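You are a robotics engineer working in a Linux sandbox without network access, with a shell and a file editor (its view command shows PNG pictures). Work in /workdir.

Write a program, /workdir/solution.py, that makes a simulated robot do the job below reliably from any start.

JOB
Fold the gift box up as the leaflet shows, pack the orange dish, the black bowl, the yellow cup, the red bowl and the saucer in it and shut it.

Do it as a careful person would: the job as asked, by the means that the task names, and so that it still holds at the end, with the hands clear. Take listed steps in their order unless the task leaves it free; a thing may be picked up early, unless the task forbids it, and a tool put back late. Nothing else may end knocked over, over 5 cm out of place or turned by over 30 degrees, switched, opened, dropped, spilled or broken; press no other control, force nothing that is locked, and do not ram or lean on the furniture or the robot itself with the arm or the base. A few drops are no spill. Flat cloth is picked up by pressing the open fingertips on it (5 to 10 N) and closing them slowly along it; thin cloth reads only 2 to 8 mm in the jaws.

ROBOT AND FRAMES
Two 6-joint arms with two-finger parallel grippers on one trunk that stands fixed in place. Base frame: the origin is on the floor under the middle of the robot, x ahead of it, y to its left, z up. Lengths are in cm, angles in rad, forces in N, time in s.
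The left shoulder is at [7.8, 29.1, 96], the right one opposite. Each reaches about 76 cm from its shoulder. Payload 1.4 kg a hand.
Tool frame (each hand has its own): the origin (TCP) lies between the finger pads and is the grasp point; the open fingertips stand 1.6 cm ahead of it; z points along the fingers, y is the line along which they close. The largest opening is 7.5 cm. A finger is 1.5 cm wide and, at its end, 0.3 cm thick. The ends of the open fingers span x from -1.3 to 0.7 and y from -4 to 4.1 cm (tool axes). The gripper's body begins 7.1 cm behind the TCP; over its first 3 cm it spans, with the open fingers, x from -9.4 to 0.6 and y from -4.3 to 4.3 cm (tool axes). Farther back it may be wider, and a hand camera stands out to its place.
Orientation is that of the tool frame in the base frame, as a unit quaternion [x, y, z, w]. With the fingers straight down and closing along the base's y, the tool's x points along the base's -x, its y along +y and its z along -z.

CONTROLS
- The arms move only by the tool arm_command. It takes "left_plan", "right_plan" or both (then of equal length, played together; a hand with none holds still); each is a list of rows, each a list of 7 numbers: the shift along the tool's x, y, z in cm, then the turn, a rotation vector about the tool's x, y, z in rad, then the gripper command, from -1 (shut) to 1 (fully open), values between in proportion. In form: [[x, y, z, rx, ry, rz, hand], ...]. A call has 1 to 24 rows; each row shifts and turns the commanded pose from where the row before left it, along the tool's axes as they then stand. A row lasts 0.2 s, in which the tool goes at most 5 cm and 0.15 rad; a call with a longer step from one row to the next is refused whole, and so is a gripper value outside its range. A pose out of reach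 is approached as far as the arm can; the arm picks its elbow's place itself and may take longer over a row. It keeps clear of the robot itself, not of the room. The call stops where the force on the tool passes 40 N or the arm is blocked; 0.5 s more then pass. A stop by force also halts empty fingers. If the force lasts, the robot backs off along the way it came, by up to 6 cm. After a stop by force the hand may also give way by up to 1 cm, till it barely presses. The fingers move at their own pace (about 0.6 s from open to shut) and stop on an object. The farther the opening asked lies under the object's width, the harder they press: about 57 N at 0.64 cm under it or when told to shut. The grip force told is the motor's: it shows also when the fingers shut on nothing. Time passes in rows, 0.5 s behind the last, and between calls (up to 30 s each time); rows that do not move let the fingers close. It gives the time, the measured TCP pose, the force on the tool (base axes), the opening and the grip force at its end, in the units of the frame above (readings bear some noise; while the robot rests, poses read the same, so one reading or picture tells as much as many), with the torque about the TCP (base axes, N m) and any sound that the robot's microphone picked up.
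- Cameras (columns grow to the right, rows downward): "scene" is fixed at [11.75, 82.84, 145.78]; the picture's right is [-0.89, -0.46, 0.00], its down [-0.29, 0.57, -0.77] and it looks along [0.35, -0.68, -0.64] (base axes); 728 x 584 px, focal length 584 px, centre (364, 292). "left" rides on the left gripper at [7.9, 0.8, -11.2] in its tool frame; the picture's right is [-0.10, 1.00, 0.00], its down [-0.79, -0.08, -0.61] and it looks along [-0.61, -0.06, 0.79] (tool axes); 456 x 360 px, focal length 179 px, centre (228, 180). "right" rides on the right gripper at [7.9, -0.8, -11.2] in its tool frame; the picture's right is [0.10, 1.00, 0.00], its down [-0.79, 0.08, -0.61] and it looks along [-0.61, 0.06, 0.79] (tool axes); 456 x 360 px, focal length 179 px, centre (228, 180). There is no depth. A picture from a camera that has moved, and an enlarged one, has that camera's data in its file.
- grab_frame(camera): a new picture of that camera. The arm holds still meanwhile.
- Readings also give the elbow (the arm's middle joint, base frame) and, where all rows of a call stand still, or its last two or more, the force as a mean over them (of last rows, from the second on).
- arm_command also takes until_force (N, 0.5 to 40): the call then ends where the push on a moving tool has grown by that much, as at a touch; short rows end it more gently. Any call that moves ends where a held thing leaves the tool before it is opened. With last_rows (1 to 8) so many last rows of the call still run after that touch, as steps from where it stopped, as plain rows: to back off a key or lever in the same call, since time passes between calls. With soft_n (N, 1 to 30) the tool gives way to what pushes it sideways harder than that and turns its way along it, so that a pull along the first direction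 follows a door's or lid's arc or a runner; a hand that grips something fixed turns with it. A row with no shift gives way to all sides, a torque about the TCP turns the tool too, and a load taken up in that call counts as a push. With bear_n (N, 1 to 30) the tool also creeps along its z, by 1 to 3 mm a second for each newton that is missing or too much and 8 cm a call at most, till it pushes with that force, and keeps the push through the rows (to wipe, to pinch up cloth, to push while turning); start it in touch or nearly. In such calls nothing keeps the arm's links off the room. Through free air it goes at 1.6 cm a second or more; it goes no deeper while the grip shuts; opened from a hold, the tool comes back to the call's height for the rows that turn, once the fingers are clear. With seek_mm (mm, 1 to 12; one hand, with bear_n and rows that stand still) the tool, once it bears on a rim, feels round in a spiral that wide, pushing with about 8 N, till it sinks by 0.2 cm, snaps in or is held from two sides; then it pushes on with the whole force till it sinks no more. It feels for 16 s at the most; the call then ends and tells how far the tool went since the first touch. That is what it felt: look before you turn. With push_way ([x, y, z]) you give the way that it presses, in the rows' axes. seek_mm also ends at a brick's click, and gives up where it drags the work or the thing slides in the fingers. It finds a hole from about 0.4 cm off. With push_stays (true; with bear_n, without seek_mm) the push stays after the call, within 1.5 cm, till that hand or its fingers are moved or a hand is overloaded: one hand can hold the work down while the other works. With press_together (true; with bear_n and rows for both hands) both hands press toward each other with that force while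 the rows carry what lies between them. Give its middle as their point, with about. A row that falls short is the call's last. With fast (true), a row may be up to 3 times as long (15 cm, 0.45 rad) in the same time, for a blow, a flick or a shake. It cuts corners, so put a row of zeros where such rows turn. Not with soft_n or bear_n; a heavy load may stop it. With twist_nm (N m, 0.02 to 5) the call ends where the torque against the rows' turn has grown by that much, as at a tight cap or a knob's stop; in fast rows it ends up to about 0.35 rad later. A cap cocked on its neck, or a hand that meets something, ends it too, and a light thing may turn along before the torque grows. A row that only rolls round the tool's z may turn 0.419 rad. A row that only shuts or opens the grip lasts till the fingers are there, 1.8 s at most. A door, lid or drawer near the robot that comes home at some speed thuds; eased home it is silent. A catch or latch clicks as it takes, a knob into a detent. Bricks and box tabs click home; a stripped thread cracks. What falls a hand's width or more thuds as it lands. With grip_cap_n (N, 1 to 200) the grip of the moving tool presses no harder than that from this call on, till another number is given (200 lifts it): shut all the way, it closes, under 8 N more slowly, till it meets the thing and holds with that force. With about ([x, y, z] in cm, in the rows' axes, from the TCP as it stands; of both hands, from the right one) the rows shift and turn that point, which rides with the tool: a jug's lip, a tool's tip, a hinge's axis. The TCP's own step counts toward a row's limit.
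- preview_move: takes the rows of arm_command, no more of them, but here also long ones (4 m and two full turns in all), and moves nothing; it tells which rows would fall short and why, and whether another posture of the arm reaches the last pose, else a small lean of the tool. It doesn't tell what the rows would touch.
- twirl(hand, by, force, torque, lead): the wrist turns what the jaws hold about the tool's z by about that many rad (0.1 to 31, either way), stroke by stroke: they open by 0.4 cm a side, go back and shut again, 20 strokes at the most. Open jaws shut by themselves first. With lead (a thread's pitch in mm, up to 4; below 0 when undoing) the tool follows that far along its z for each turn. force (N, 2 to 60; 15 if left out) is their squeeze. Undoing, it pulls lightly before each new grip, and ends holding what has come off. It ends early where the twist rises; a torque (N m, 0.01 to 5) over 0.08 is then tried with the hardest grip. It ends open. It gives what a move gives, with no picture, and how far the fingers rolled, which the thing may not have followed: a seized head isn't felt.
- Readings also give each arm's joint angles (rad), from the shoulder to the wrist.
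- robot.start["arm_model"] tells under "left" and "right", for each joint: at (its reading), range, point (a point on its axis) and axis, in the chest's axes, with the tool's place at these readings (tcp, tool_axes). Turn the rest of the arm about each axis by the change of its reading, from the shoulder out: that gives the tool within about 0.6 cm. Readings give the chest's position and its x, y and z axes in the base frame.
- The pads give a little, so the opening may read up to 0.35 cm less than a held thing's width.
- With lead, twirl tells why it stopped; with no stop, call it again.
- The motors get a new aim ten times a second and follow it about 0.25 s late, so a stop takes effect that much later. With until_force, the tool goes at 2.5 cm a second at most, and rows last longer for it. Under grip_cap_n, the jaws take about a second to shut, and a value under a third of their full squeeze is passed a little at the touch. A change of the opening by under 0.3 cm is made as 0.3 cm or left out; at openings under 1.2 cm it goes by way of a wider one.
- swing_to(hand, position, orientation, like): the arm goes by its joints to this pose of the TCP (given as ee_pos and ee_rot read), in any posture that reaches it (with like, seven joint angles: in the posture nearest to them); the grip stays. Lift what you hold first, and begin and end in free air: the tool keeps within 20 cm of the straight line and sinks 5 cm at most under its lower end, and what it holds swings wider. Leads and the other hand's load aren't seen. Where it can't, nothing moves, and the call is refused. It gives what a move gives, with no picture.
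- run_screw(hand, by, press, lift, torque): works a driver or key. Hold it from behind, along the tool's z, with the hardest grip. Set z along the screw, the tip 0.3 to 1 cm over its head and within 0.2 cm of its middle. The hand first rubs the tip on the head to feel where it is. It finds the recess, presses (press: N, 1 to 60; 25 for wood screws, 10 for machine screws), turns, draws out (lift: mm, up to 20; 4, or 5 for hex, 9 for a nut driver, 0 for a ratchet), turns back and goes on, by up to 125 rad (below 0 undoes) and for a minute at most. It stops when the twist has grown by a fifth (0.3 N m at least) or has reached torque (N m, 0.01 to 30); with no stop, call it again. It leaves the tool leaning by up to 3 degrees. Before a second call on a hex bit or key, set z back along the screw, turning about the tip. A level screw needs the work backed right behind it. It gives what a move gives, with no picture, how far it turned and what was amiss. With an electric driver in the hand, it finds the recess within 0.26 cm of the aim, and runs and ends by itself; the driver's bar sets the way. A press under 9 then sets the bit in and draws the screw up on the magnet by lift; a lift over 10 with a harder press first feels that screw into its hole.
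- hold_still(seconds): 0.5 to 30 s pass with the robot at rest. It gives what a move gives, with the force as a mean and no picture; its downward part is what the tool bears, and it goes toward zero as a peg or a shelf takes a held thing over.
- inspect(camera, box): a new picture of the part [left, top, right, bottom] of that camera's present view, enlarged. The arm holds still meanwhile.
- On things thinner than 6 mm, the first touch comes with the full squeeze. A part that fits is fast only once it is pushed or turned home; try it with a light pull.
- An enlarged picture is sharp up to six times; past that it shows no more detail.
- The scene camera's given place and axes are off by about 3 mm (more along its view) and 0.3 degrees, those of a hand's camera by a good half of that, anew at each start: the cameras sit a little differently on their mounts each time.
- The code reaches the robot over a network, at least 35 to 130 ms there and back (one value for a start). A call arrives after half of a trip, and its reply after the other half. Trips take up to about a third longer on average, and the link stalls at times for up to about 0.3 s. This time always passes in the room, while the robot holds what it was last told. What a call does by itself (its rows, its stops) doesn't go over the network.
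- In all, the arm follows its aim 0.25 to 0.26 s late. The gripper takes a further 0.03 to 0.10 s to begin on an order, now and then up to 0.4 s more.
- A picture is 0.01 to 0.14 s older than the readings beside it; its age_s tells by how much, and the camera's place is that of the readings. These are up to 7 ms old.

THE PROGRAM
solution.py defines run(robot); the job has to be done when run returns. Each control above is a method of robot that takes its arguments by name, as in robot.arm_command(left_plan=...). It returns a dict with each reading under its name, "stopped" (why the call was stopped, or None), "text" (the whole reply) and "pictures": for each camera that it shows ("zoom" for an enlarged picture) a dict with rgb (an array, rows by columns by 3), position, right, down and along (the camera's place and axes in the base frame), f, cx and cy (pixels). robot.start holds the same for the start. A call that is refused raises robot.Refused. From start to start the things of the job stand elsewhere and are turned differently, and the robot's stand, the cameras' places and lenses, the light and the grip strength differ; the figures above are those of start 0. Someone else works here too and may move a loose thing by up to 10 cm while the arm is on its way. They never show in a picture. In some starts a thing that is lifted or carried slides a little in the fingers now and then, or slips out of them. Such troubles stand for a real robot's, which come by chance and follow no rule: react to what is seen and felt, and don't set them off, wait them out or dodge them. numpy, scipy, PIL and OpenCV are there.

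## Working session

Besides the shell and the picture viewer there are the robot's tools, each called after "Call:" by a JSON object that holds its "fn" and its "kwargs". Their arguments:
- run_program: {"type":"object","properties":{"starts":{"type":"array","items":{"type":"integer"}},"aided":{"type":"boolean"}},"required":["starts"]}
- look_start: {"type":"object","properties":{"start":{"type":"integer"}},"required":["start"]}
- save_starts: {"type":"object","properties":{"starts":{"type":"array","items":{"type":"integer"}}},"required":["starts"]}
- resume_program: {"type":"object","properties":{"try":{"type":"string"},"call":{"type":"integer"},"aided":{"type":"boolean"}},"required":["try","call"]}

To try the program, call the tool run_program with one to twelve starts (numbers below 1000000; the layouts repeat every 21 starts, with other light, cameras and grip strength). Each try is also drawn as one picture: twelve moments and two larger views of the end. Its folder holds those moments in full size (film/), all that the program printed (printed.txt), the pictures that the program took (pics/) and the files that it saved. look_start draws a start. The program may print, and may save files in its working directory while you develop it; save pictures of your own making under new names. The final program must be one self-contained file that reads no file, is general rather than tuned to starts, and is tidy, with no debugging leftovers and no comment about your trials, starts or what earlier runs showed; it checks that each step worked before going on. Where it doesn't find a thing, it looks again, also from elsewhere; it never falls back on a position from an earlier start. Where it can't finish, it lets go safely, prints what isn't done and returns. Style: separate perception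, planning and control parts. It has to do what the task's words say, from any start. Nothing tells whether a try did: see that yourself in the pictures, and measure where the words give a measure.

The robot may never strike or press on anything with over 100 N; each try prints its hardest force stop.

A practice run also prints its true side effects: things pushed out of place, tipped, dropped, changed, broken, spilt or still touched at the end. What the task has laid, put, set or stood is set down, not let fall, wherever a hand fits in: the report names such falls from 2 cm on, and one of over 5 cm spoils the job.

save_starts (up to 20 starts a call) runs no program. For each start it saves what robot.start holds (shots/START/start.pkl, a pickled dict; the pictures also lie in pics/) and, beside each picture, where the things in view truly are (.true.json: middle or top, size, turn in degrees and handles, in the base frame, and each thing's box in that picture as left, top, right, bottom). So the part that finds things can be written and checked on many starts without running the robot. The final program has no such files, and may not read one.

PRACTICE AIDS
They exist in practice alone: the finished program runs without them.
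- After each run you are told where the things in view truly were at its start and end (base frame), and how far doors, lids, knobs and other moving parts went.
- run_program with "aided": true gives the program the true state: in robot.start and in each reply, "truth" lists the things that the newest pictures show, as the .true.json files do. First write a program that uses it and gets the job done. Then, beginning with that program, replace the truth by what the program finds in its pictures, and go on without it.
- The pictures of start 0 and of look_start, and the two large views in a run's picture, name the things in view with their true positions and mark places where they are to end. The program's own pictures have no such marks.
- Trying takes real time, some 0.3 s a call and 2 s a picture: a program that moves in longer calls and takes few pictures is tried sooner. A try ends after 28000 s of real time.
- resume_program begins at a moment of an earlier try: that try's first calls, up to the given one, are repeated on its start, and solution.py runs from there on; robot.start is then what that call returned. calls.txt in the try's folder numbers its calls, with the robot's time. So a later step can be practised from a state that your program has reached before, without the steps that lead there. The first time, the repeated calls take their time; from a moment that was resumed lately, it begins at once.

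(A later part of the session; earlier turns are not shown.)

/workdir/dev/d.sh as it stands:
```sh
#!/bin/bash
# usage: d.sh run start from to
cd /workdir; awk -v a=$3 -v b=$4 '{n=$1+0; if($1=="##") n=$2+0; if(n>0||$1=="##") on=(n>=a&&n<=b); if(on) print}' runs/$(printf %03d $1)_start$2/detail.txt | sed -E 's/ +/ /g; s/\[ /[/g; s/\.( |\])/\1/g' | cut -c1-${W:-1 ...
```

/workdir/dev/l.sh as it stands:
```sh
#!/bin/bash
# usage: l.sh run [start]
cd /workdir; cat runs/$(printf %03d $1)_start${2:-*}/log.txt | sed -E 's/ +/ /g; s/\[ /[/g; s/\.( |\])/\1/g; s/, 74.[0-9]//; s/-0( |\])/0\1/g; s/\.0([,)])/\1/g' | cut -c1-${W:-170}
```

Call:
{"fn": "run_program", "kwargs": {"starts": [1,2,10,11,4], "aided": true}}

```text
start 1: the program ran to its end; ended at 357 s after 243 calls; force stops 0; side effects: none; picture: runs/075_start1/film.png
truly, at the start (base frame, cm): gift box middle [46.9, 8.1, 74.1], turned -1.0 degrees; orange dish middle [35.5, -24.7, 74.9], turned -146.0 degrees; gift box inside top [46.9, 8.3, 74.3], turned -1.0 degrees; black bowl middle [45.4, -35.2, 75.0], turned -136.0 degrees; yellow cup middle [57.2, -22.0, 75.1], turned -6.0 degrees; red bowl middle [43.4, 53.2, 75.0], turned -4.0 degrees; saucer middle [29.4, 41.1, 74.8], turned 9.0 degrees; gift box left back ear middle [36.4, 19.5, 74.1], turned to 0.0 degrees (shut 90.0, open 0.0); gift box left side middle [36.2, 8.4, 74.1], turned to -0.0 degrees (shut 90.0, open 0.0); gift box left lid wing middle [37.7, 30.6, 74.1], turned to 0.0 degrees (shut 90.0, open 0.0); gift box back wall middle [47.1, 19.4, 74.1], turned to -0.0 degrees (shut 90.0, open 0.0); gift box left front ear middle [35.9, -2.9, 74.1], turned to -0.0 degrees (shut 90.0, open 0.0); gift box lid middle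 [47.4, 30.1, 74.1], turned to 0.0 degrees (shut 90.0, open 0.0); gift box front wall middle [46.6, -3.1, 74.1], turned to -0.0 degrees (shut 90.0, open 0.0); gift box wall top middle [46.6, -6.0, 74.1], turned to -0.0 degrees (shut 90.0, open 0.0); gift box right back ear middle [57.8, 19.1, 74.1], turned to 0.0 degrees (shut 90.0, open 0.0)
truly, at the end (base frame, cm): gift box middle [47.1, 5.7, 74.2], turned 1.0 degrees; orange dish middle [35.5, -24.7, 74.9], turned -146.0 degrees; gift box inside top [47.1, 5.9, 74.3], turned 1.0 degrees; black bowl middle [45.4, -35.2, 75.0], turned -136.0 degrees; yellow cup middle [57.2, -22.0, 75.1], turned -6.0 degrees; red bowl middle [43.4, 53.2, 75.0], turned -4.0 degrees; saucer middle [29.4, 41.1, 74.8], turned 9.0 degrees; gift box right lid wing middle [56.3, 28.2, 74.2], turned to 0.1 degrees (shut 90.0, open 0.0); gift box lid middle [46.7, 27.6, 74.1], turned to 0.1 degrees (shut 90.0, open 0.0); gift box right back ear middle [57.6, 17.1, 74.2], turned to 0.2 degrees (shut 90.0, open 0.0); gift box lid flap middle [46.5, 37.9, 74.2], turned to 0.4 degrees (shut 90.0, open 0.0); gift box back wall middle [46.9, 16.9, 74.2], turned to -0.1 degrees (shut 90.0, open 0.0); gift box left lid wing middle [37.0, 27.8, 74.2], turned to 0.3 degrees (shut 90.0, open 0.0); gift box right side middle [57.8, 5.9, 74.2], turned to 0.1 degrees (shut 90.0, open 0.0); gift box left back ear middle [36.2, 16.7, 74.2], turned to 0.1 degrees (shut 90.0, open 0.0); gift box leaflet middle [74.3, 4.0, 87.3], turned -84.0 degrees
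truly, parts that move: gift box left back ear turns from 90 (shut) to 0 (open) degrees: 0 at the start, 0 to 0.1 on the way, 0.1 at the end; gift box left side turns from 90 (shut) to 0 (open) degrees: -0 at the start, -0 to 0.2 on the way, 0.2 at the end; gift box left lid wing turns from 90 (shut) to 0 (open) degrees: 0 at the start, 0 to 14 on the way, 0.3 at the end; gift box back wall turns from 90 (shut) to 0 (open) degrees: -0 at the start, -0.3 to -0 on the way, -0.1 at the end; gift box left front ear turns from 90 (shut) to 0 (open) degrees: -0 at the start, -0 to -0 on the way, 0 at the end; gift box lid turns from 90 (shut) to 0 (open) degrees: 0 at the start, 0 to 0.2 on the way, 0.1 at the end; gift box front wall turns from 90 (shut) to 0 (open) degrees: -0 at the start, -0.5 to -0 on the way, -0.1 at the end; gift box wall top turns from 90 (shut) to 0 (open) degrees: -0 at the start, -0.6 to 4.2 on the way, 0.2 at the end

start 2: the program ran to its end; ended at 358 s after 244 calls; force stops 1, the hardest at 40 N; side effects: none; picture: runs/075_start2/film.png
truly, at the start (base frame, cm): gift box middle [39.8, -2.5, 74.1], turned -11.0 degrees; orange dish middle [46.9, -36.1, 74.9], turned -170.0 degrees; gift box inside top [39.8, -2.3, 74.3], turned -11.0 degrees; black bowl middle [63.8, -36.8, 75.0], turned 124.0 degrees; yellow cup middle [27.1, -25.5, 75.1], turned 179.0 degrees; red bowl middle [28.5, 29.6, 75.0], turned -149.0 degrees; saucer middle [35.8, 41.3, 74.8], turned -178.0 degrees; gift box left front ear middle [27.2, -11.5, 74.1], turned to -0.0 degrees (shut 90.0, open 0.0); gift box wall top middle [37.1, -16.3, 74.1], turned to -0.0 degrees (shut 90.0, open 0.0); gift box inner wall middle [36.6, -19.1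, 74.1], turned to -0.0 degrees (shut 90.0, open 0.0); gift box front wall middle [37.7, -13.5, 74.1], turned to -0.0 degrees (shut 90.0, open 0.0); gift box left back ear middle [31.4, 10.6, 74.1], turned to 0.0 degrees (shut 90.0, open 0.0); gift box left side middle [29.3, -0.4, 74.1], turned to -0.0 degrees (shut 90.0, open 0.0); gift box back wall middle [42.0, 8.6, 74.1], turned to -0.0 degrees (shut 90.0, open 0.0); gift box left lid wing middle [34.6, 21.2, 74.1], turned to 0.0 degrees (shut 90.0, open 0.0); gift box right front ear middle [48.2, -15.5, 74.1], turned to -0.0 degrees (shut 90.0, open 0.0)
truly, at the end (base frame, cm): gift box middle [40.2, -3.7, 74.2], turned -10.0 degrees; orange dish middle [46.9, -36.1, 74.9], turned -170.0 degrees; gift box inside top [40.3, -3.6, 74.3], turned -10.0 degrees; black bowl middle [63.8, -36.8, 75.0], turned 124.0 degrees; yellow cup middle [27.1, -25.5, 75.1], turned 179.0 degrees; red bowl middle [28.5, 29.6, 75.0], turned -149.0 degrees; saucer middle [35.8, 41.3, 74.8], turned -178.0 degrees; gift box right lid wing middle [53.6, 16.6, 74.2], turned to 0.1 degrees (shut 90.0, open 0.0); gift box lid middle [44.0, 17.9, 74.1], turned to 0.1 degrees (shut 90.0, open 0.0); gift box right back ear middle [52.7, 5.5, 74.2], turned to 0.6 degrees (shut 90.0, open 0.0); gift box back wall middle [42.1, 7.3, 74.2], turned to -0.1 degrees (shut 90.0, open 0.0); gift box lid flap middle [45.7, 28.0, 74.2], turned to 0.3 degrees (shut 90.0, open 0.0); gift box left lid wing middle [34.5, 19.9, 74.2], turned to 0.3 degrees (shut 90.0, open 0.0); gift box right side middle [50.8, -5.5, 74.2], turned to 0.5 degrees (shut 90.0, open 0.0); gift box left back ear middle [31.6, 9.1, 74.2], turned to 0.0 degrees (shut 90.0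, open 0.0); gift box left side middle [29.7, -1.9, 74.2], turned to 0.1 degrees (shut 90.0, open 0.0)
truly, parts that move: gift box left front ear turns from 90 (shut) to 0 (open) degrees: -0 at the start, -0 to 0.1 on the way, 0.1 at the end; gift box wall top turns from 90 (shut) to 0 (open) degrees: -0 at the start, -0.6 to 7 on the way, 0.3 at the end; gift box inner wall turns from 90 (shut) to 0 (open) degrees: -0 at the start, -0.1 to 12.8 on the way, 0.2 at the end; gift box front wall turns from 90 (shut) to 0 (open) degrees: -0 at the start, -1 to -0 on the way, -0 at the end; gift box left back ear turns from 90 (shut) to 0 (open) degrees: 0 at the start, 0 to 0.1 on the way, 0 at the end; gift box left side turns from 90 (shut) to 0 (open) degrees: -0 at the start, -0 to 0.1 on the way, 0.1 at the end; gift box back wall turns from 90 (shut) to 0 (open) degrees: -0 at the start, -0.2 to -0 on the way, -0.1 at the end; gift box left lid wing turns from 90 (shut) to 0 (open) degrees: 0 at the start, 0 to 14.6 on the way, 0.3 at the end

start 10: the program ran to its end; ended at 998 s after 435 calls; force stops 1, the hardest at 40 N; side effects: none; picture: runs/075_start10/film.png
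truly, at the start (base frame, cm): gift box middle [40.1, -16.2, 74.1], turned 5.0 degrees; orange dish middle [41.8, -42.2, 74.9], turned -41.0 degrees; gift box inside top [40.1, -16.0, 74.3], turned 5.0 degrees; black bowl middle [30.1, -39.9, 75.0], turned -173.0 degrees; yellow cup middle [54.6, -53.0, 75.1], turned 9.0 degrees; red bowl middle [59.4, 13.5, 75.0], turned -95.0 degrees; saucer middle [48.7, 35.3, 74.8], turned -85.0 degrees; gift box lid flap middle [37.4, 15.9, 74.1], turned to 0.0 degrees (shut 90.0, open 0.0); gift box left front ear middle [30.4, -28.3, 74.1], turned to -0.0 degrees (shut 90.0, open 0.0); gift box left lid wing middle [28.6, 5.2, 74.1], turned to 0.0 degrees (shut 90.0, open 0.0); gift box lid middle [38.3, 5.7, 74.1], turned to 0.0 degrees (shut 90.0, open 0.0); gift box inner wall middle [41.5, -33.1, 74.1], turned to -0.0 degrees (shut 90.0, open 0.0); gift box right lid wing middle [47.9, 6.8, 74.1], turned to 0.0 degrees (shut 90.0, open 0.0); gift box wall top middle [41.3, -30.3, 74.1], turned to -0.0 degrees (shut 90.0, open 0.0); gift box front wall middle [41.0, -27.4, 74.1], turned to -0.0 degrees (shut 90.0, open 0.0)
truly, at the end (base frame, cm): gift box middle [40.8, -3.6, 74.2], turned 1.0 degrees; orange dish middle [41.8, -42.2, 74.9], turned -41.0 degrees; gift box inside top [40.8, -3.4, 74.3], turned 1.0 degrees; black bowl middle [30.1, -39.9, 75.0], turned -173.0 degrees; yellow cup middle [54.6, -53.0, 75.1], turned 9.0 degrees; red bowl middle [59.4, 13.5, 75.0], turned -95.0 degrees; saucer middle [64.5, 45.6, 74.8], turned -86.0 degrees; gift box wall top middle [40.9, -12.0, 79.3], turned to 89.9 degrees (shut 90.0, open 0.0); gift box front wall middle [40.9, -12.3, 76.7], turned to 89.4 degrees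 (shut 90.0, open 0.0); gift box right front ear middle [46.2, -11.9, 76.7], turned to 89.6 degrees (shut 90.0, open 0.0); gift box left side middle [32.6, -3.7, 76.7], turned to 89.2 degrees (shut 90.0, open 0.0); gift box right side middle [49.0, -3.5, 76.7], turned to 89.2 degrees (shut 90.0, open 0.0); gift box left back ear middle [35.4, 4.9, 76.8], turned to 84.2 degrees (shut 90.0, open 0.0); gift box right back ear middle [46.0, 5.0, 76.8], turned to 84.8 degrees (shut 90.0, open 0.0); gift box back wall middle [40.7, 7.6, 74.2], turned to -0.3 degrees (shut 90.0, open 0.0); gift box leaflet middle [71.5, -15.9, 87.3], turned -96.0 degrees
truly, parts that move: gift box lid flap turns from 90 (shut) to 0 (open) degrees: 0 at the start, 0 to 0.2 on the way, 0.2 at the end; gift box left front ear turns from 90 (shut) to 0 (open) degrees: -0 at the start, -11.9 to 147.5 on the way, 89.6 at the end; gift box left lid wing turns from 90 (shut) to 0 (open) degrees: 0 at the start, 0 to 0.4 on the way, 0.4 at the end; gift box lid turns from 90 (shut) to 0 (open) degrees: 0 at the start, -0.2 to 1.7 on the way, 0.4 at the end; gift box inner wall turns from 90 (shut) to 0 (open) degrees: -0 at the start, -0 to 107.9 on the way, 89.3 at the end; gift box right lid wing turns from 90 (shut) to 0 (open) degrees: 0 at the start, 0 to 0.4 on the way, 0.4 at the end; gift box wall top turns from 90 (shut) to 0 (open) degrees: -0 at the start, -0.5 to 89.9 on the way, 89.9 at the end; gift box front wall turns from 90 (shut) to 0 (open) degrees: -0 at the start, -0.5 to 92.1 on the way, 89.4 at the end

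start 11: the program ran to its end; ended at 832 s after 367 calls; force stops 0; side effects: none; picture: runs/075_start11/film.png
truly, at the start (base frame, cm): gift box middle [51.8, -9.2, 74.1], turned 19.0 degrees; orange dish middle [48.4, -34.7, 74.9], turned 5.0 degrees; gift box inside top [51.7, -9.0, 74.3], turned 19.0 degrees; black bowl middle [72.3, -36.2, 75.0], turned 138.0 degrees; yellow cup middle [60.5, -34.8, 75.1], turned 158.0 degrees; red bowl middle [57.8, 27.0, 75.0], turned 52.0 degrees; saucer middle [75.0, 30.9, 74.8], turned 150.0 degrees; gift box lid flap middle [41.5, 21.3, 74.1], turned to 0.0 degrees (shut 90.0, open 0.0); gift box left lid wing middle [35.5, 8.8, 74.1], turned to 0.0 degrees (shut 90.0, open 0.0); gift box lid middle [44.8, 11.6, 74.1], turned to 0.0 degrees (shut 90.0, open 0.0); gift box left front ear middle [45.3, -23.2, 74.1], turned to -0.0 degrees (shut 90.0, open 0.0); gift box right lid wing middle [53.9, 15.0, 74.1], turned to 0.0 degrees (shut 90.0, open 0.0)
truly, at the end (base frame, cm): gift box middle [44.7, 6.6, 74.2], turned 18.0 degrees; orange dish middle [48.4, -34.7, 74.9], turned 5.0 degrees; gift box inside top [44.7, 6.7, 74.3], turned 18.0 degrees; black bowl middle [72.3, -36.2, 75.0], turned 138.0 degrees; yellow cup middle [60.5, -34.8, 75.1], turned 158.0 degrees; red bowl middle [57.8, 27.0, 75.0], turned 52.0 degrees; saucer middle [75.0, 30.9, 74.8], turned 150.0 degrees; gift box wall top middle [47.4, -1.4, 79.3], turned to 78.5 degrees (shut 90.0, open 0.0); gift box inner wall middle [47.2, -1.0, 76.9], turned to 100.5 degrees (shut 90.0, open 0.0); gift box front wall middle [47.5, -1.7, 76.7], turned to 89.6 degrees (shut 90.0, open 0.0); gift box left front ear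 middle [42.3, -3.0, 76.8], turned to 89.6 degrees (shut 90.0, open 0.0); gift box right front ear middle [52.4, 0.3, 76.8], turned to 89.6 degrees (shut 90.0, open 0.0); gift box lid middle [37.8, 27.4, 74.1], turned to 0.1 degrees (shut 90.0, open 0.0); gift box back wall middle [41.2, 17.2, 74.2], turned to -0.2 degrees (shut 90.0, open 0.0); gift box left back ear middle [37.0, 13.0, 76.8], turned to 85.9 degrees (shut 90.0, open 0.0); gift box right back ear middle [47.1, 16.4, 76.8], turned to 85.1 degrees (shut 90.0, open 0.0)
truly, parts that move: gift box lid flap turns from 90 (shut) to 0 (open) degrees: 0 at the start, 0 to 0.4 on the way, 0.4 at the end; gift box left lid wing turns from 90 (shut) to 0 (open) degrees: 0 at the start, 0 to 0.5 on the way, 0.4 at the end; gift box lid turns from 90 (shut) to 0 (open) degrees: 0 at the start, -0.3 to 2.8 on the way, 0.1 at the end; gift box left front ear turns from 90 (shut) to 0 (open) degrees: -0 at the start, -10.8 to 147.7 on the way, 89.6 at the end; gift box right lid wing turns from 90 (shut) to 0 (open) degrees: 0 at the start, 0 to 0.6 on the way, 0.5 at the end; gift box inner wall turns from 90 (shut) to 0 (open) degrees: -0 at the start, -0 to 108 on the way, 100.5 at the end; gift box wall top turns from 90 (shut) to 0 (open) degrees: -0 at the start, -1.3 to 97.3 on the way, 78.5 at the end; gift box front wall turns from 90 (shut) to 0 (open) degrees: -0 at the start, -0.4 to 91.4 on the way, 89.6 at the end

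start 4: the program ran to its end; ended at 1005 s after 442 calls; force stops 1, the hardest at 40 N; side effects: none; picture: runs/075_start4/film.png
truly, at the start (base frame, cm): gift box middle [44.7, -2.4, 74.1], turned -14.0 degrees; orange dish middle [52.4, -34.6, 74.9], turned -89.0 degrees; gift box inside top [44.8, -2.3, 74.3], turned -14.0 degrees; black bowl middle [60.9, -31.2, 75.0], turned 56.0 degrees; yellow cup middle [39.5, -29.2, 75.1], turned -43.0 degrees; red bowl middle [43.8, 39.5, 75.0], turned -51.0 degrees; saucer middle [34.6, 34.2, 74.8], turned -95.0 degrees; gift box lid flap middle [52.5, 28.8, 74.1], turned to 0.0 degrees (shut 90.0, open 0.0); gift box left lid wing middle [40.7, 21.5, 74.1], turned to 0.0 degrees (shut 90.0, open 0.0); gift box lid middle [50.0, 18.8, 74.1], turned to 0.0 degrees (shut 90.0, open 0.0); gift box inner wall middle [40.6, -18.9, 74.1], turned to -0.0 degrees (shut 90.0, open 0.0); gift box left back ear middle [37.0, 11.0, 74.1], turned to 0.0 degrees (shut 90.0, open 0.0)
truly, at the end (base frame, cm): gift box middle [44.2, -3.1, 74.2], turned 3.0 degrees; orange dish middle [52.4, -34.6, 74.9], turned -89.0 degrees; gift box inside top [44.1, -2.9, 74.3], turned 3.0 degrees; black bowl middle [60.9, -31.2, 75.0], turned 56.0 degrees; yellow cup middle [39.5, -29.2, 75.1], turned -43.0 degrees; red bowl middle [43.8, 39.5, 75.0], turned -51.0 degrees; saucer middle [42.8, 49.8, 74.8], turned -95.0 degrees; gift box wall top middle [44.6, -11.4, 79.3], turned to 78.5 degrees (shut 90.0, open 0.0); gift box inner wall middle [44.6, -11.0, 76.9], turned to 100.5 degrees (shut 90.0, open 0.0); gift box front wall middle [44.6, -11.7, 76.7], turned to 89.6 degrees (shut 90.0, open 0.0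); gift box right front ear middle [49.9, -11.1, 76.8], turned to 89.6 degrees (shut 90.0, open 0.0); gift box left front ear middle [39.3, -11.7, 76.8], turned to 89.6 degrees (shut 90.0, open 0.0); gift box lid middle [43.0, 18.8, 74.1], turned to 0.6 degrees (shut 90.0, open 0.0); gift box back wall middle [43.6, 8.1, 74.2], turned to -0.7 degrees (shut 90.0, open 0.0); gift box right back ear middle [49.1, 5.8, 76.8], turned to 84.6 degrees (shut 90.0, open 0.0); gift box left back ear middle [38.3, 5.2, 76.8], turned to 85.3 degrees (shut 90.0, open 0.0)
truly, parts that move: gift box lid flap turns from 90 (shut) to 0 (open) degrees: 0 at the start, 0 to 0.4 on the way, 0.3 at the end; gift box left lid wing turns from 90 (shut) to 0 (open) degrees: 0 at the start, 0 to 0.5 on the way, 0.5 at the end; gift box lid turns from 90 (shut) to 0 (open) degrees: 0 at the start, -0.4 to 1.9 on the way, 0.6 at the end; gift box inner wall turns from 90 (shut) to 0 (open) degrees: -0 at the start, -0 to 107 on the way, 100.5 at the end; gift box left back ear turns from 90 (shut) to 0 (open) degrees: 0 at the start, -11.2 to 149.1 on the way, 85.3 at the end; gift box left front ear turns from 90 (shut) to 0 (open) degrees: -0 at the start, -11.1 to 148.3 on the way, 89.6 at the end; gift box left side turns from 90 (shut) to 0 (open) degrees: -0 at the start, -0 to 141.4 on the way, 82.6 at the end; gift box front wall turns from 90 (shut) to 0 (open) degrees: -0 at the start, -0.8 to 91.4 on the way, 89.6 at the end
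```

```bash
cd /workdir; W=260 dev/l.sh 75 1 | grep -v "^begin"; W=260 dev/l.sh 75 2| grep -v "^begin"; for s in 10 11 4; do echo "== $s"; W=100 dev/l.sh 75 $s | grep -vE "^ *!|Drag|Park|Bend|^begin| dev "; done
```

```text
nw l [1.4 1 0 0.7] 9/-0.6>14/-0.6=12 10/-0.6>9/-0.6=13 6/0.7>8/0.5=13 13/0.4>11/0.4=14 20/0.6>4/0.6=12 10/0.9>8/0.6=14 12/0.6>9/0.6=14 9/0.7>13/0.7=13
iw r [1.5 1 0.3 0.8] 5/-0.6>15/-0.7=13 4/-0.7>0/-1.1=1 8/0.5>11/0.3=8 11/0.4>9/-0.1=10 5/0.5>8/0.2=8 8/0.5>12/0.2=9 7/0.2>6/-0.0=9 10/0.4>9/0.2=9
Fw l [0.4 1 0 0.8] 15/-0.5>14/-0.5=15 13/-0.5>12/-0.5=14 11/0.5>9/0.2=12 12/0.9>12/0.8=14 10/0.7>10/0.1=13 13/0.6>9/0.5=13 10/0.5>10/0.3=13 13/0.9>14/0.8=14
end 243 t356 wall 360
nw l [-0.4 -1 0 0.7] 6/-0.6>14/-0.7=13 9/-0.5>9/-0.5=14 7/0.9>9/0.8=14 12/0.6>8/0.5=14 10/0.4>8/0.4=14 10/0.4>7/0.4=14 11/0.4>8/0.3=14 14/0.4>11/0.3=15
iw r [1.5 1 0 0.8] 12/-0.5>14/-0.5=13 14/-0.4>10/-0.5=12 9/0.6>8/0.3=7 13/0.6>10/0.5=7 5/1.1>16/0.1=9 7/0.8>10/0.7=7 6/1.1>10/0.9=6 13/0.7>11/0.6=7
 160 STOP row 5 (left hand): the force on the tool passed its
 l dev [-4.6 2.5 -7.2] 8.9 0.21 W9 5 8
Fw l [0.4 1 0 0.8] stop 14/-0.5>14/-0.5=14 10/1.0>9/0.6=13 11/0.9>10/0.7=13 8/0.8>0/-1.0=1 8/0.7>6/0.4=13 8/0.9>9/0.6=12 13/0.9>10/0.8=15
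end 244 t358 wall 367
== 10
0 Prise ns r(0,1,0,0.8) 60s 39,-16,5(e0.3) ns 18±3/18 
23 Prise iw r(0,1,0,0.8) 30s 39,-16,5(e0.3) iw 15±2/16 
36 Prise fs r(0,1,0,0.8) 32s 39,-16,5(e0.1) fs 16±2/16 
77 Flatten fs r(0,1,0,0.5) 47s 39,-5,-2(e0.3) fs 79/82 nofit[88, 91, 94]
 106 STOP row 24 (left hand): the arm was blocked (hand on so
98 Flatten fs l(0,-1,0,0.6) 21s 39,-5,-2(e0.8) fs 79/120 
 129 STOP row 24 (left hand): the arm was blocked (hand on so
121 Flatten fs l(-5.8,-1,0,0.5) 19s 41,-4,-2(e1.2) fs 79/113 
144 Flatten fs r(5.8,1,0,0.5) 47s 35,-3,-5(e0.3) fs 87±3/84 nofit[153, 156, 163]
180 Flatten ns l(0,1,0.3,0.5) 33s 41,-4,1(e0.1) ns 75/78 
195 Flatten ns r(0,-1,-0.3,0.5) 36s 44,-4,2(e0) ns 79/82 
224 Flatten ns r(0,-1,-0.2,0.5) 37s 39,-4,2(e0.1) ns 81/84 nofit[232]
240 Swing nfe r(0.7,1,1.6) 50s 39,-4,2(e0.3) nfe 86/85 
260 Swing ffe r(-0.7,1,-1.2) 34s 39,-4,2(e0.3) ffe 93/86 
274 Swing nbe l(-0.7,-1,-1.4) 34s 39,-4,2(e0.2) nbe 85/85 ffe 92/85 
 303 STOP row 8 (left hand): the force on the tool passed its
349 Swing fbe l(0.7,-1,1.4) 36s 38,6,-5(e0.4) ffe 92/85 fbe 85/85 
365 Raise iw r(1.5,1,0) 29s 38,6,-5(e0.2) fw 45/43 wt 2±5/1 iw 19±4/22 
394 Break iw r(1.5,1,0.2) 39s 41,-3,1(e0.4) fw 43/44 wt 21±6/49 iw 54±6/17 
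410 Tuck iw r(0,1,0) 38s 41,-3,1(e0.3) fw 90±3/90 wt 78±3/72 iw 101±3/106 nofit[425]
 433 TXT heard: click, click
426 Seat iw r(0,-1,0) 27s 41,-3,1(e0.2) fw 90/89 wt 90/90 iw 90/89 nofit[429]
end 435 t998 wall 1155
== 11
3 Prise ns r(0,1,0,0.5) 48s 51,-9,19(e0.5) ns 10±2/9 
16 Prise ns r(-5.8,-1,0,0.5) 28s 52,-9,19(e0.2) ns 11/13 
46 Prise ns l(5.8,1,0.3,0.8) 29s 50,-9,25(e0.3) ns 30/29 
66 Prise iw r(1.5,1,0.2,0.8) 31s 49,-8,26(e0.3) iw 13/16 
106 Prise fs r(5.8,-1,0.2,0.8) 23s 44,-8,1(e0.4) fs -1±3/0 
117 Prise fs r(5.8,-1,0,0.8) 25s 44,-8,0(e0.5) fs 20±3/21 
 145 STOP row 24 (right hand): the arm was blocked (hand on s
139 Flatten fs r(0,1,0,0.5) 14s 44,-8,0(e1.3) fs 64/100 
147 Flatten fs r(0,1,0,0.6) 35s 37,-7,-8(e0.4) fs 82/84 nofit[156, 159, 162]
181 Flatten ns r(0,-1,-0.5,0.5) 42s 46,-8,6(e0.3) ns 76/79 nofit[190, 195]
199 Flatten ns r(5.8,-1,-0.5,0.5) 28s 46,-8,5(e0.4) ns 82/84 nofit[206]
214 Swing nfe r(0.7,1,1.6) 40s 46,-8,5(e0.4) nfe 88/85 
245 Swing ffe r(-0.7,1,-1.2) 35s 45,-8,2(e0.5) ffe 93/86 
259 Swing nbe l(-0.7,-1,-1.6) 39s 44,-8,4(e0.4) nbe 88/86 
289 Swing fbe l(0.7,-1,1.4) 38s 44,7,18(e0.5) fbe 86/85 
305 Raise iw r(1.5,1,0.3) 34s 44,7,17(e0.4) fw 45/48 wt 7±4/1 iw 24±5/23 
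320 Break iw r(1.5,1,0.3) 37s 44,7,18(e0.5) fw 44/48 wt 22±6/57 iw 56±6/10 
335 Tuck iw r(0,1,0.2) 41s 44,7,18(e0.3) fw 51/52 wt 49±5/55 iw 62±5/58 
352 Tuck iw r(1.5,1,0.2) 37s 44,7,18(e0.4) fw 88/90 wt 78±3/78 iw 101±3/100 nofit[367]
end 367 t832 wall 955
== 4
0 Prise ns r(-5.8,-1,-0.2,0.8) 54s 45,-2,-14(e0.1) ns 9/4 
26 Prise ns r(-5.8,-1,-0.3,0.8) 37s 44,-4,-5(e0.3) ns 22/20 
50 Prise iw r(1.5,1,0,0.8) 27s 44,-4,-4(e0.4) iw 15/17 
 70 STOP row 16 (right hand): the arm was blocked (hand on s
61 Prise fs r(5.8,-1,0.2,0.8) 18s 44,-4,-4(e0.1) fs -0/0 
 81 STOP row 16 (right hand): the arm was blocked (hand on s
72 Prise fs r(5.8,1,0.3,0.8) 20s 44,-3,-4(e0.2) fs -1/2 
98 Prise fs r(5.8,1,0,0.8) 32s 42,-4,-17(e0.3) fs 13±3/22 
134 Flatten fs r(0,1,0,0.5) 32s 40,-3,-5(e0.1) fs 79/79 nofit[143, 146]
150 Flatten fs l(0,-1,0,0.5) 37s 38,-3,-7(e0.4) fs 81/84 nofit[159]
 204 STOP row 4 (left hand): the force on the tool passed its
198 Flatten fs l(-5.8,-1,0,0.5) 14s 43,-4,-1(e0.2) fs 81/84 
206 Flatten ns r(0,-1,-0.3,0.5) 36s 44,-4,0(e0.3) ns 76/78 nofit[216]
224 Flatten ns r(0,-1,-0.5,0.5) 30s 45,-4,1(e0.2) ns 78/81 nofit[234]
240 Flatten ns r(5.8,-1,-0.5,0.5) 30s 47,-4,1(e0.2) ns 81/84 
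270 Swing nfe r(0.7,1,1.6) 41s 44,-4,0(e0.1) nfe 88/86 
302 Swing ffe r(-0.7,1,-1.2) 36s 42,-4,-4(e0.2) ffe 93/86 
316 Swing nbe l(-0.7,-1,-1.6) 42s 41,-4,-3(e0.1) nbe 88/86 
348 Swing fbe l(0.7,-1,1.4) 45s 41,3,15(e0.1) fbe 86/85 
366 Raise iw r(1.5,1,0.3) 31s 41,3,15(e0.2) fw 47/48 wt 8±4/1 iw 24±5/24 
379 Break iw r(1.5,1,0.2) 36s 40,3,16(e0.1) fw 46/48 wt 55±5/55 iw 22±5/15 
408 Tuck iw r(0,1,0) 50s 44,-3,3(e0.1) fw 50/52 wt 38±5/55 iw 47±5/23 
427 Tuck iw r(-1.5,1,0) 40s 44,-3,3(e0.1) fw 89/90 wt 78±3/78 iw 101±3/100 nofit[442]
end 442 t1004 wall 1159
```

```bash
cd /workdir && f() { sed -E 's/ goal / g/; s/ drot / r/; s/\[//g; s/\]/,/g' | cut -c1-125; }; (dev/d.sh 75 11 335 367; dev/d.sh 75 4 408 442) | grep -vE "^ *[0-9]+ l at|^[0-9]+ Tuck" | f
```

```text
 335 look hand sh0.90/141/5 44,7,18(e0.5) fw 47/48 wt 53±5/57 iw 20±5/10 fs 77/78 ffe 92/85
 335 look hand sh0.89/142/3 44,7,18(e0.5) fw 44/48 wt 22±6/57 iw 56±6/10 fs 77/78 ffe 92/85
## 335 Tuck iw r(0.0,1.0,0.2) ((0, 17), array(0., 0., 0,), np.float64(3.141592653589793))
 337 look hand sh0.89/169/11 44,7,18(e0.6) fw 44/48 wt 22±6/57 iw 56±6/10 fs 76
 342 look hand sh0.82/124/2 44,7,18(e0.5) fw 45/48 wt 23±5/57 iw 54±5/10 fs 77
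 346 r at -0.3 -7.5 3.2, g0 -7.8 2.5, r1 1 -0, F 1 -0 -11, o 1.72 43.7 4.2 0.10 W13
 347 r at -0.3 -7.3 3.2, g0 -7.8 2.5, r1 1 0, F 1 -0 -12, o 1.7 42.5 4.2 0.10 W10
 348 r at -0.1 -6.4 1.8, g0 -6.4 1.1, r-0 0 0, F 1 1 -9, o 2.4 1.3 2.9 0.06 W6
 349 r at -0.1 -7.8 1.8, g0 -7.8 1.1, r0 1 0, F 1 0 -5, o 0.85 53.6 0.8 0.04 W4
 350 r at -0.2 -7.6 9.3, g0 -7.8 9.1, r0 0 0, F 1 -0 -2, o 2.62 0.1 1.5 0.04 W4
 352 look hand sh0.85/87/2 44,7,18(e0.4) fw 90/52 wt 78±3/55 iw 101±3/58 fs 77 ffe 92/86
 352 look hand sh0.76/108/3 44,7,18(e0.3) fw 58/52 wt 55±5/55 iw 28±6/58 fs 77 ffe 92/86
 352 look hand sh0.89/128/2 44,7,18(e0.3) fw 51/52 wt 49±5/55 iw 62±5/58 fs 77 ffe 92/86
## 352 Tuck iw r(1.5,1.0,0.2) ((0, 17), array(0., 0., 0,), np.float64(3.141592653589793))
 354 look hand sh0.89/178/5 44,7,18(e0.4) fw 51/52 wt 49±5/55 iw 64±5/58 fs 77 ffe 92/86
 358 look hand sh0.83/148/2 44,7,18(e0.4) fw 51/52 wt 51±4/55 iw 62±4/58 fs 77
 361 r at -2.2 -7.7 1.5, g-1.5 -7.8 2.5, r0 2 -0, F -0 -1 -5, o 1.07 6.1 2.9 0.08 W6
 362 r at -2.2 -7.9 1.5, g-1.5 -7.8 2.5, r0 2 -0, F -0 -0 -5, o 0.84 54.3 1.3 0.05 W3
 363 r at -2.2 -6.9 0.5, g-1.5 -6.4 1.1, r-1 1 0, F 0 0 -3, o 2.24 0.0 1.6 0.04 W4
 364 r at -1.6 -7.9 1.1, g-1.5 -7.8 1.1, r-0 0 -0, F 0 0 -0, o 0.88 31.9 1.3 0.04 W6
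 365 r at -1.7 -8.1 9 , g-1.5 -7.8 9.1, r0 0 0, F -0 0 2, o 2.58 0.0 1.5 0.03 W3
 367 look hand sh0.73/84/1 44,7,18(e0.4) wt 78±3/78 iw 101±3/100 fs 77
 367 NOFIT hand sh0.58/88/36 44,7,18(e0.4) fw 52±7/90 wt 52±7/78 iw 25±7/100 fs 77
 367 NOFIT hand sh0.55/81/38 44,7,18(e0.4) fw 52±7/90 wt 50±7/78 iw 62±7/100 fs 77
end 367 t832 wall 955
 408 look hand sh0.91/136/1 44,-4,3(e0.4) fw 47/46 wt 55±4/55 iw 22±5/15 fs 78/78 ffe 91/85
## 408 Tuck iw r(0.0,1.0,0.0) ((0, 17), array(0., 0., 0,), np.float64(3.141592653589793))
 410 RESYNC r -7 -54 9 -3 -1 -6,
 412 look hand sh0.89/174/1 44,-3,3(e0.4) fw 46 wt 55±4 iw 22±5 fs 77/78
 417 look hand sh0.92/182/6 44,-3,3(e0.3) fw 46/46 wt 54±4/55 iw 23±4/15 fs 77
 420 r at -0 -7.1 5.3, g0 -7.8 2.4, r3 -0 -0, F 1 0 -16, o 1.57 30.5 5.2 0.09 W20
 421 r at 0.1 -7.8 5.4, g0 -7.8 2.4, r3 -0 -0, F 1 1 -15, o 0.0 41.7 5.1 0.08 W18
 422 r at 0.1 -7.2 5.3, g0 -6.4 1 , r0 -1 -0, F 1 2 -13, o 2.44 0.0 5.5 0.04 W21
 424 r at 0.1 -8.5 5.3, g-0 -7.8 1 , r-0 -1 -0, F 1 2 -10, o 0.0 39.1 3.1 0.01 W13
 425 r at 0.1 -8.7 8.9, g-0 -7.8 9 , r-0 -0 -1, F 0 1 7, o 2.64 0.0 1.7 0.02 W6
 427 look hand sh0.83/101/2 44,-3,3(e0.0) fw 88/52 wt 78±3/55 iw 101±3/23 fs 78
 427 look hand sh0.83/133/2 44,-3,3(e0.1) fw 50/52 wt 54±5/55 iw 27±5/23 fs 78 ffe 91/86
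 427 look hand sh0.84/141/9 44,-3,3(e0.1) fw 50/52 wt 38±5/55 iw 47±5/23 fs 78 ffe 91/86
## 427 Tuck iw r(-1.5,1.0,0.0) ((0, 17), array(0., 0., 0,), np.float64(3.141592653589793))
 429 look hand sh0.91/178/3 44,-3,3(e0.1) fw 50/52 wt 37±5/55 iw 47±5/23 fs 78 ffe 91/86
 433 look hand sh0.83/170/7 44,-3,3(e0.1) fw 51/52 wt 40±4/55 iw 43±4/23 fs 78
 436 r at 1.6 -7.4 2.6, g1.5 -7.8 2.4, r2 0 -1, F -0 -1 -7, o 1.88 41.5 2.9 0.07 W10
 437 r at 1.6 -7.2 2.6, g1.5 -7.8 2.4, r2 0 -0, F 0 -1 -7, o 1.86 39.9 2.9 0.09 W9
 438 r at 1.5 -6.3 1.2, g1.5 -6.4 1 , r0 -0 -0, F 0 -0 -2, o 2.44 2.3 1.9 0.04 W5
 439 r at 1.6 -7.9 1.3, g1.5 -7.8 1 , r1 -0 -0, F 0 0 1, o 0.84 54.1 0.8 0.03 W7
 440 r at 1.5 -8 8.9, g1.5 -7.8 9 , r-0 -0 -0, F 0 0 3, o 2.64 0.1 1.4 0.02 W7
 442 look hand sh0.76/96/4 44,-3,3(e0.1) wt 78±3/78 iw 101±3/100 fs 78
 442 NOFIT hand sh0.62/102/43 44,-3,3(e0.1) fw 52±7/90 wt 52±7/78 iw 25±7/100 fs 78
 442 NOFIT hand sh0.62/101/45 44,-3,3(e0.1) fw 52±7/90 wt 50±7/78 iw 62±7/100 fs 78
end 442 t1004 wall 1159
```

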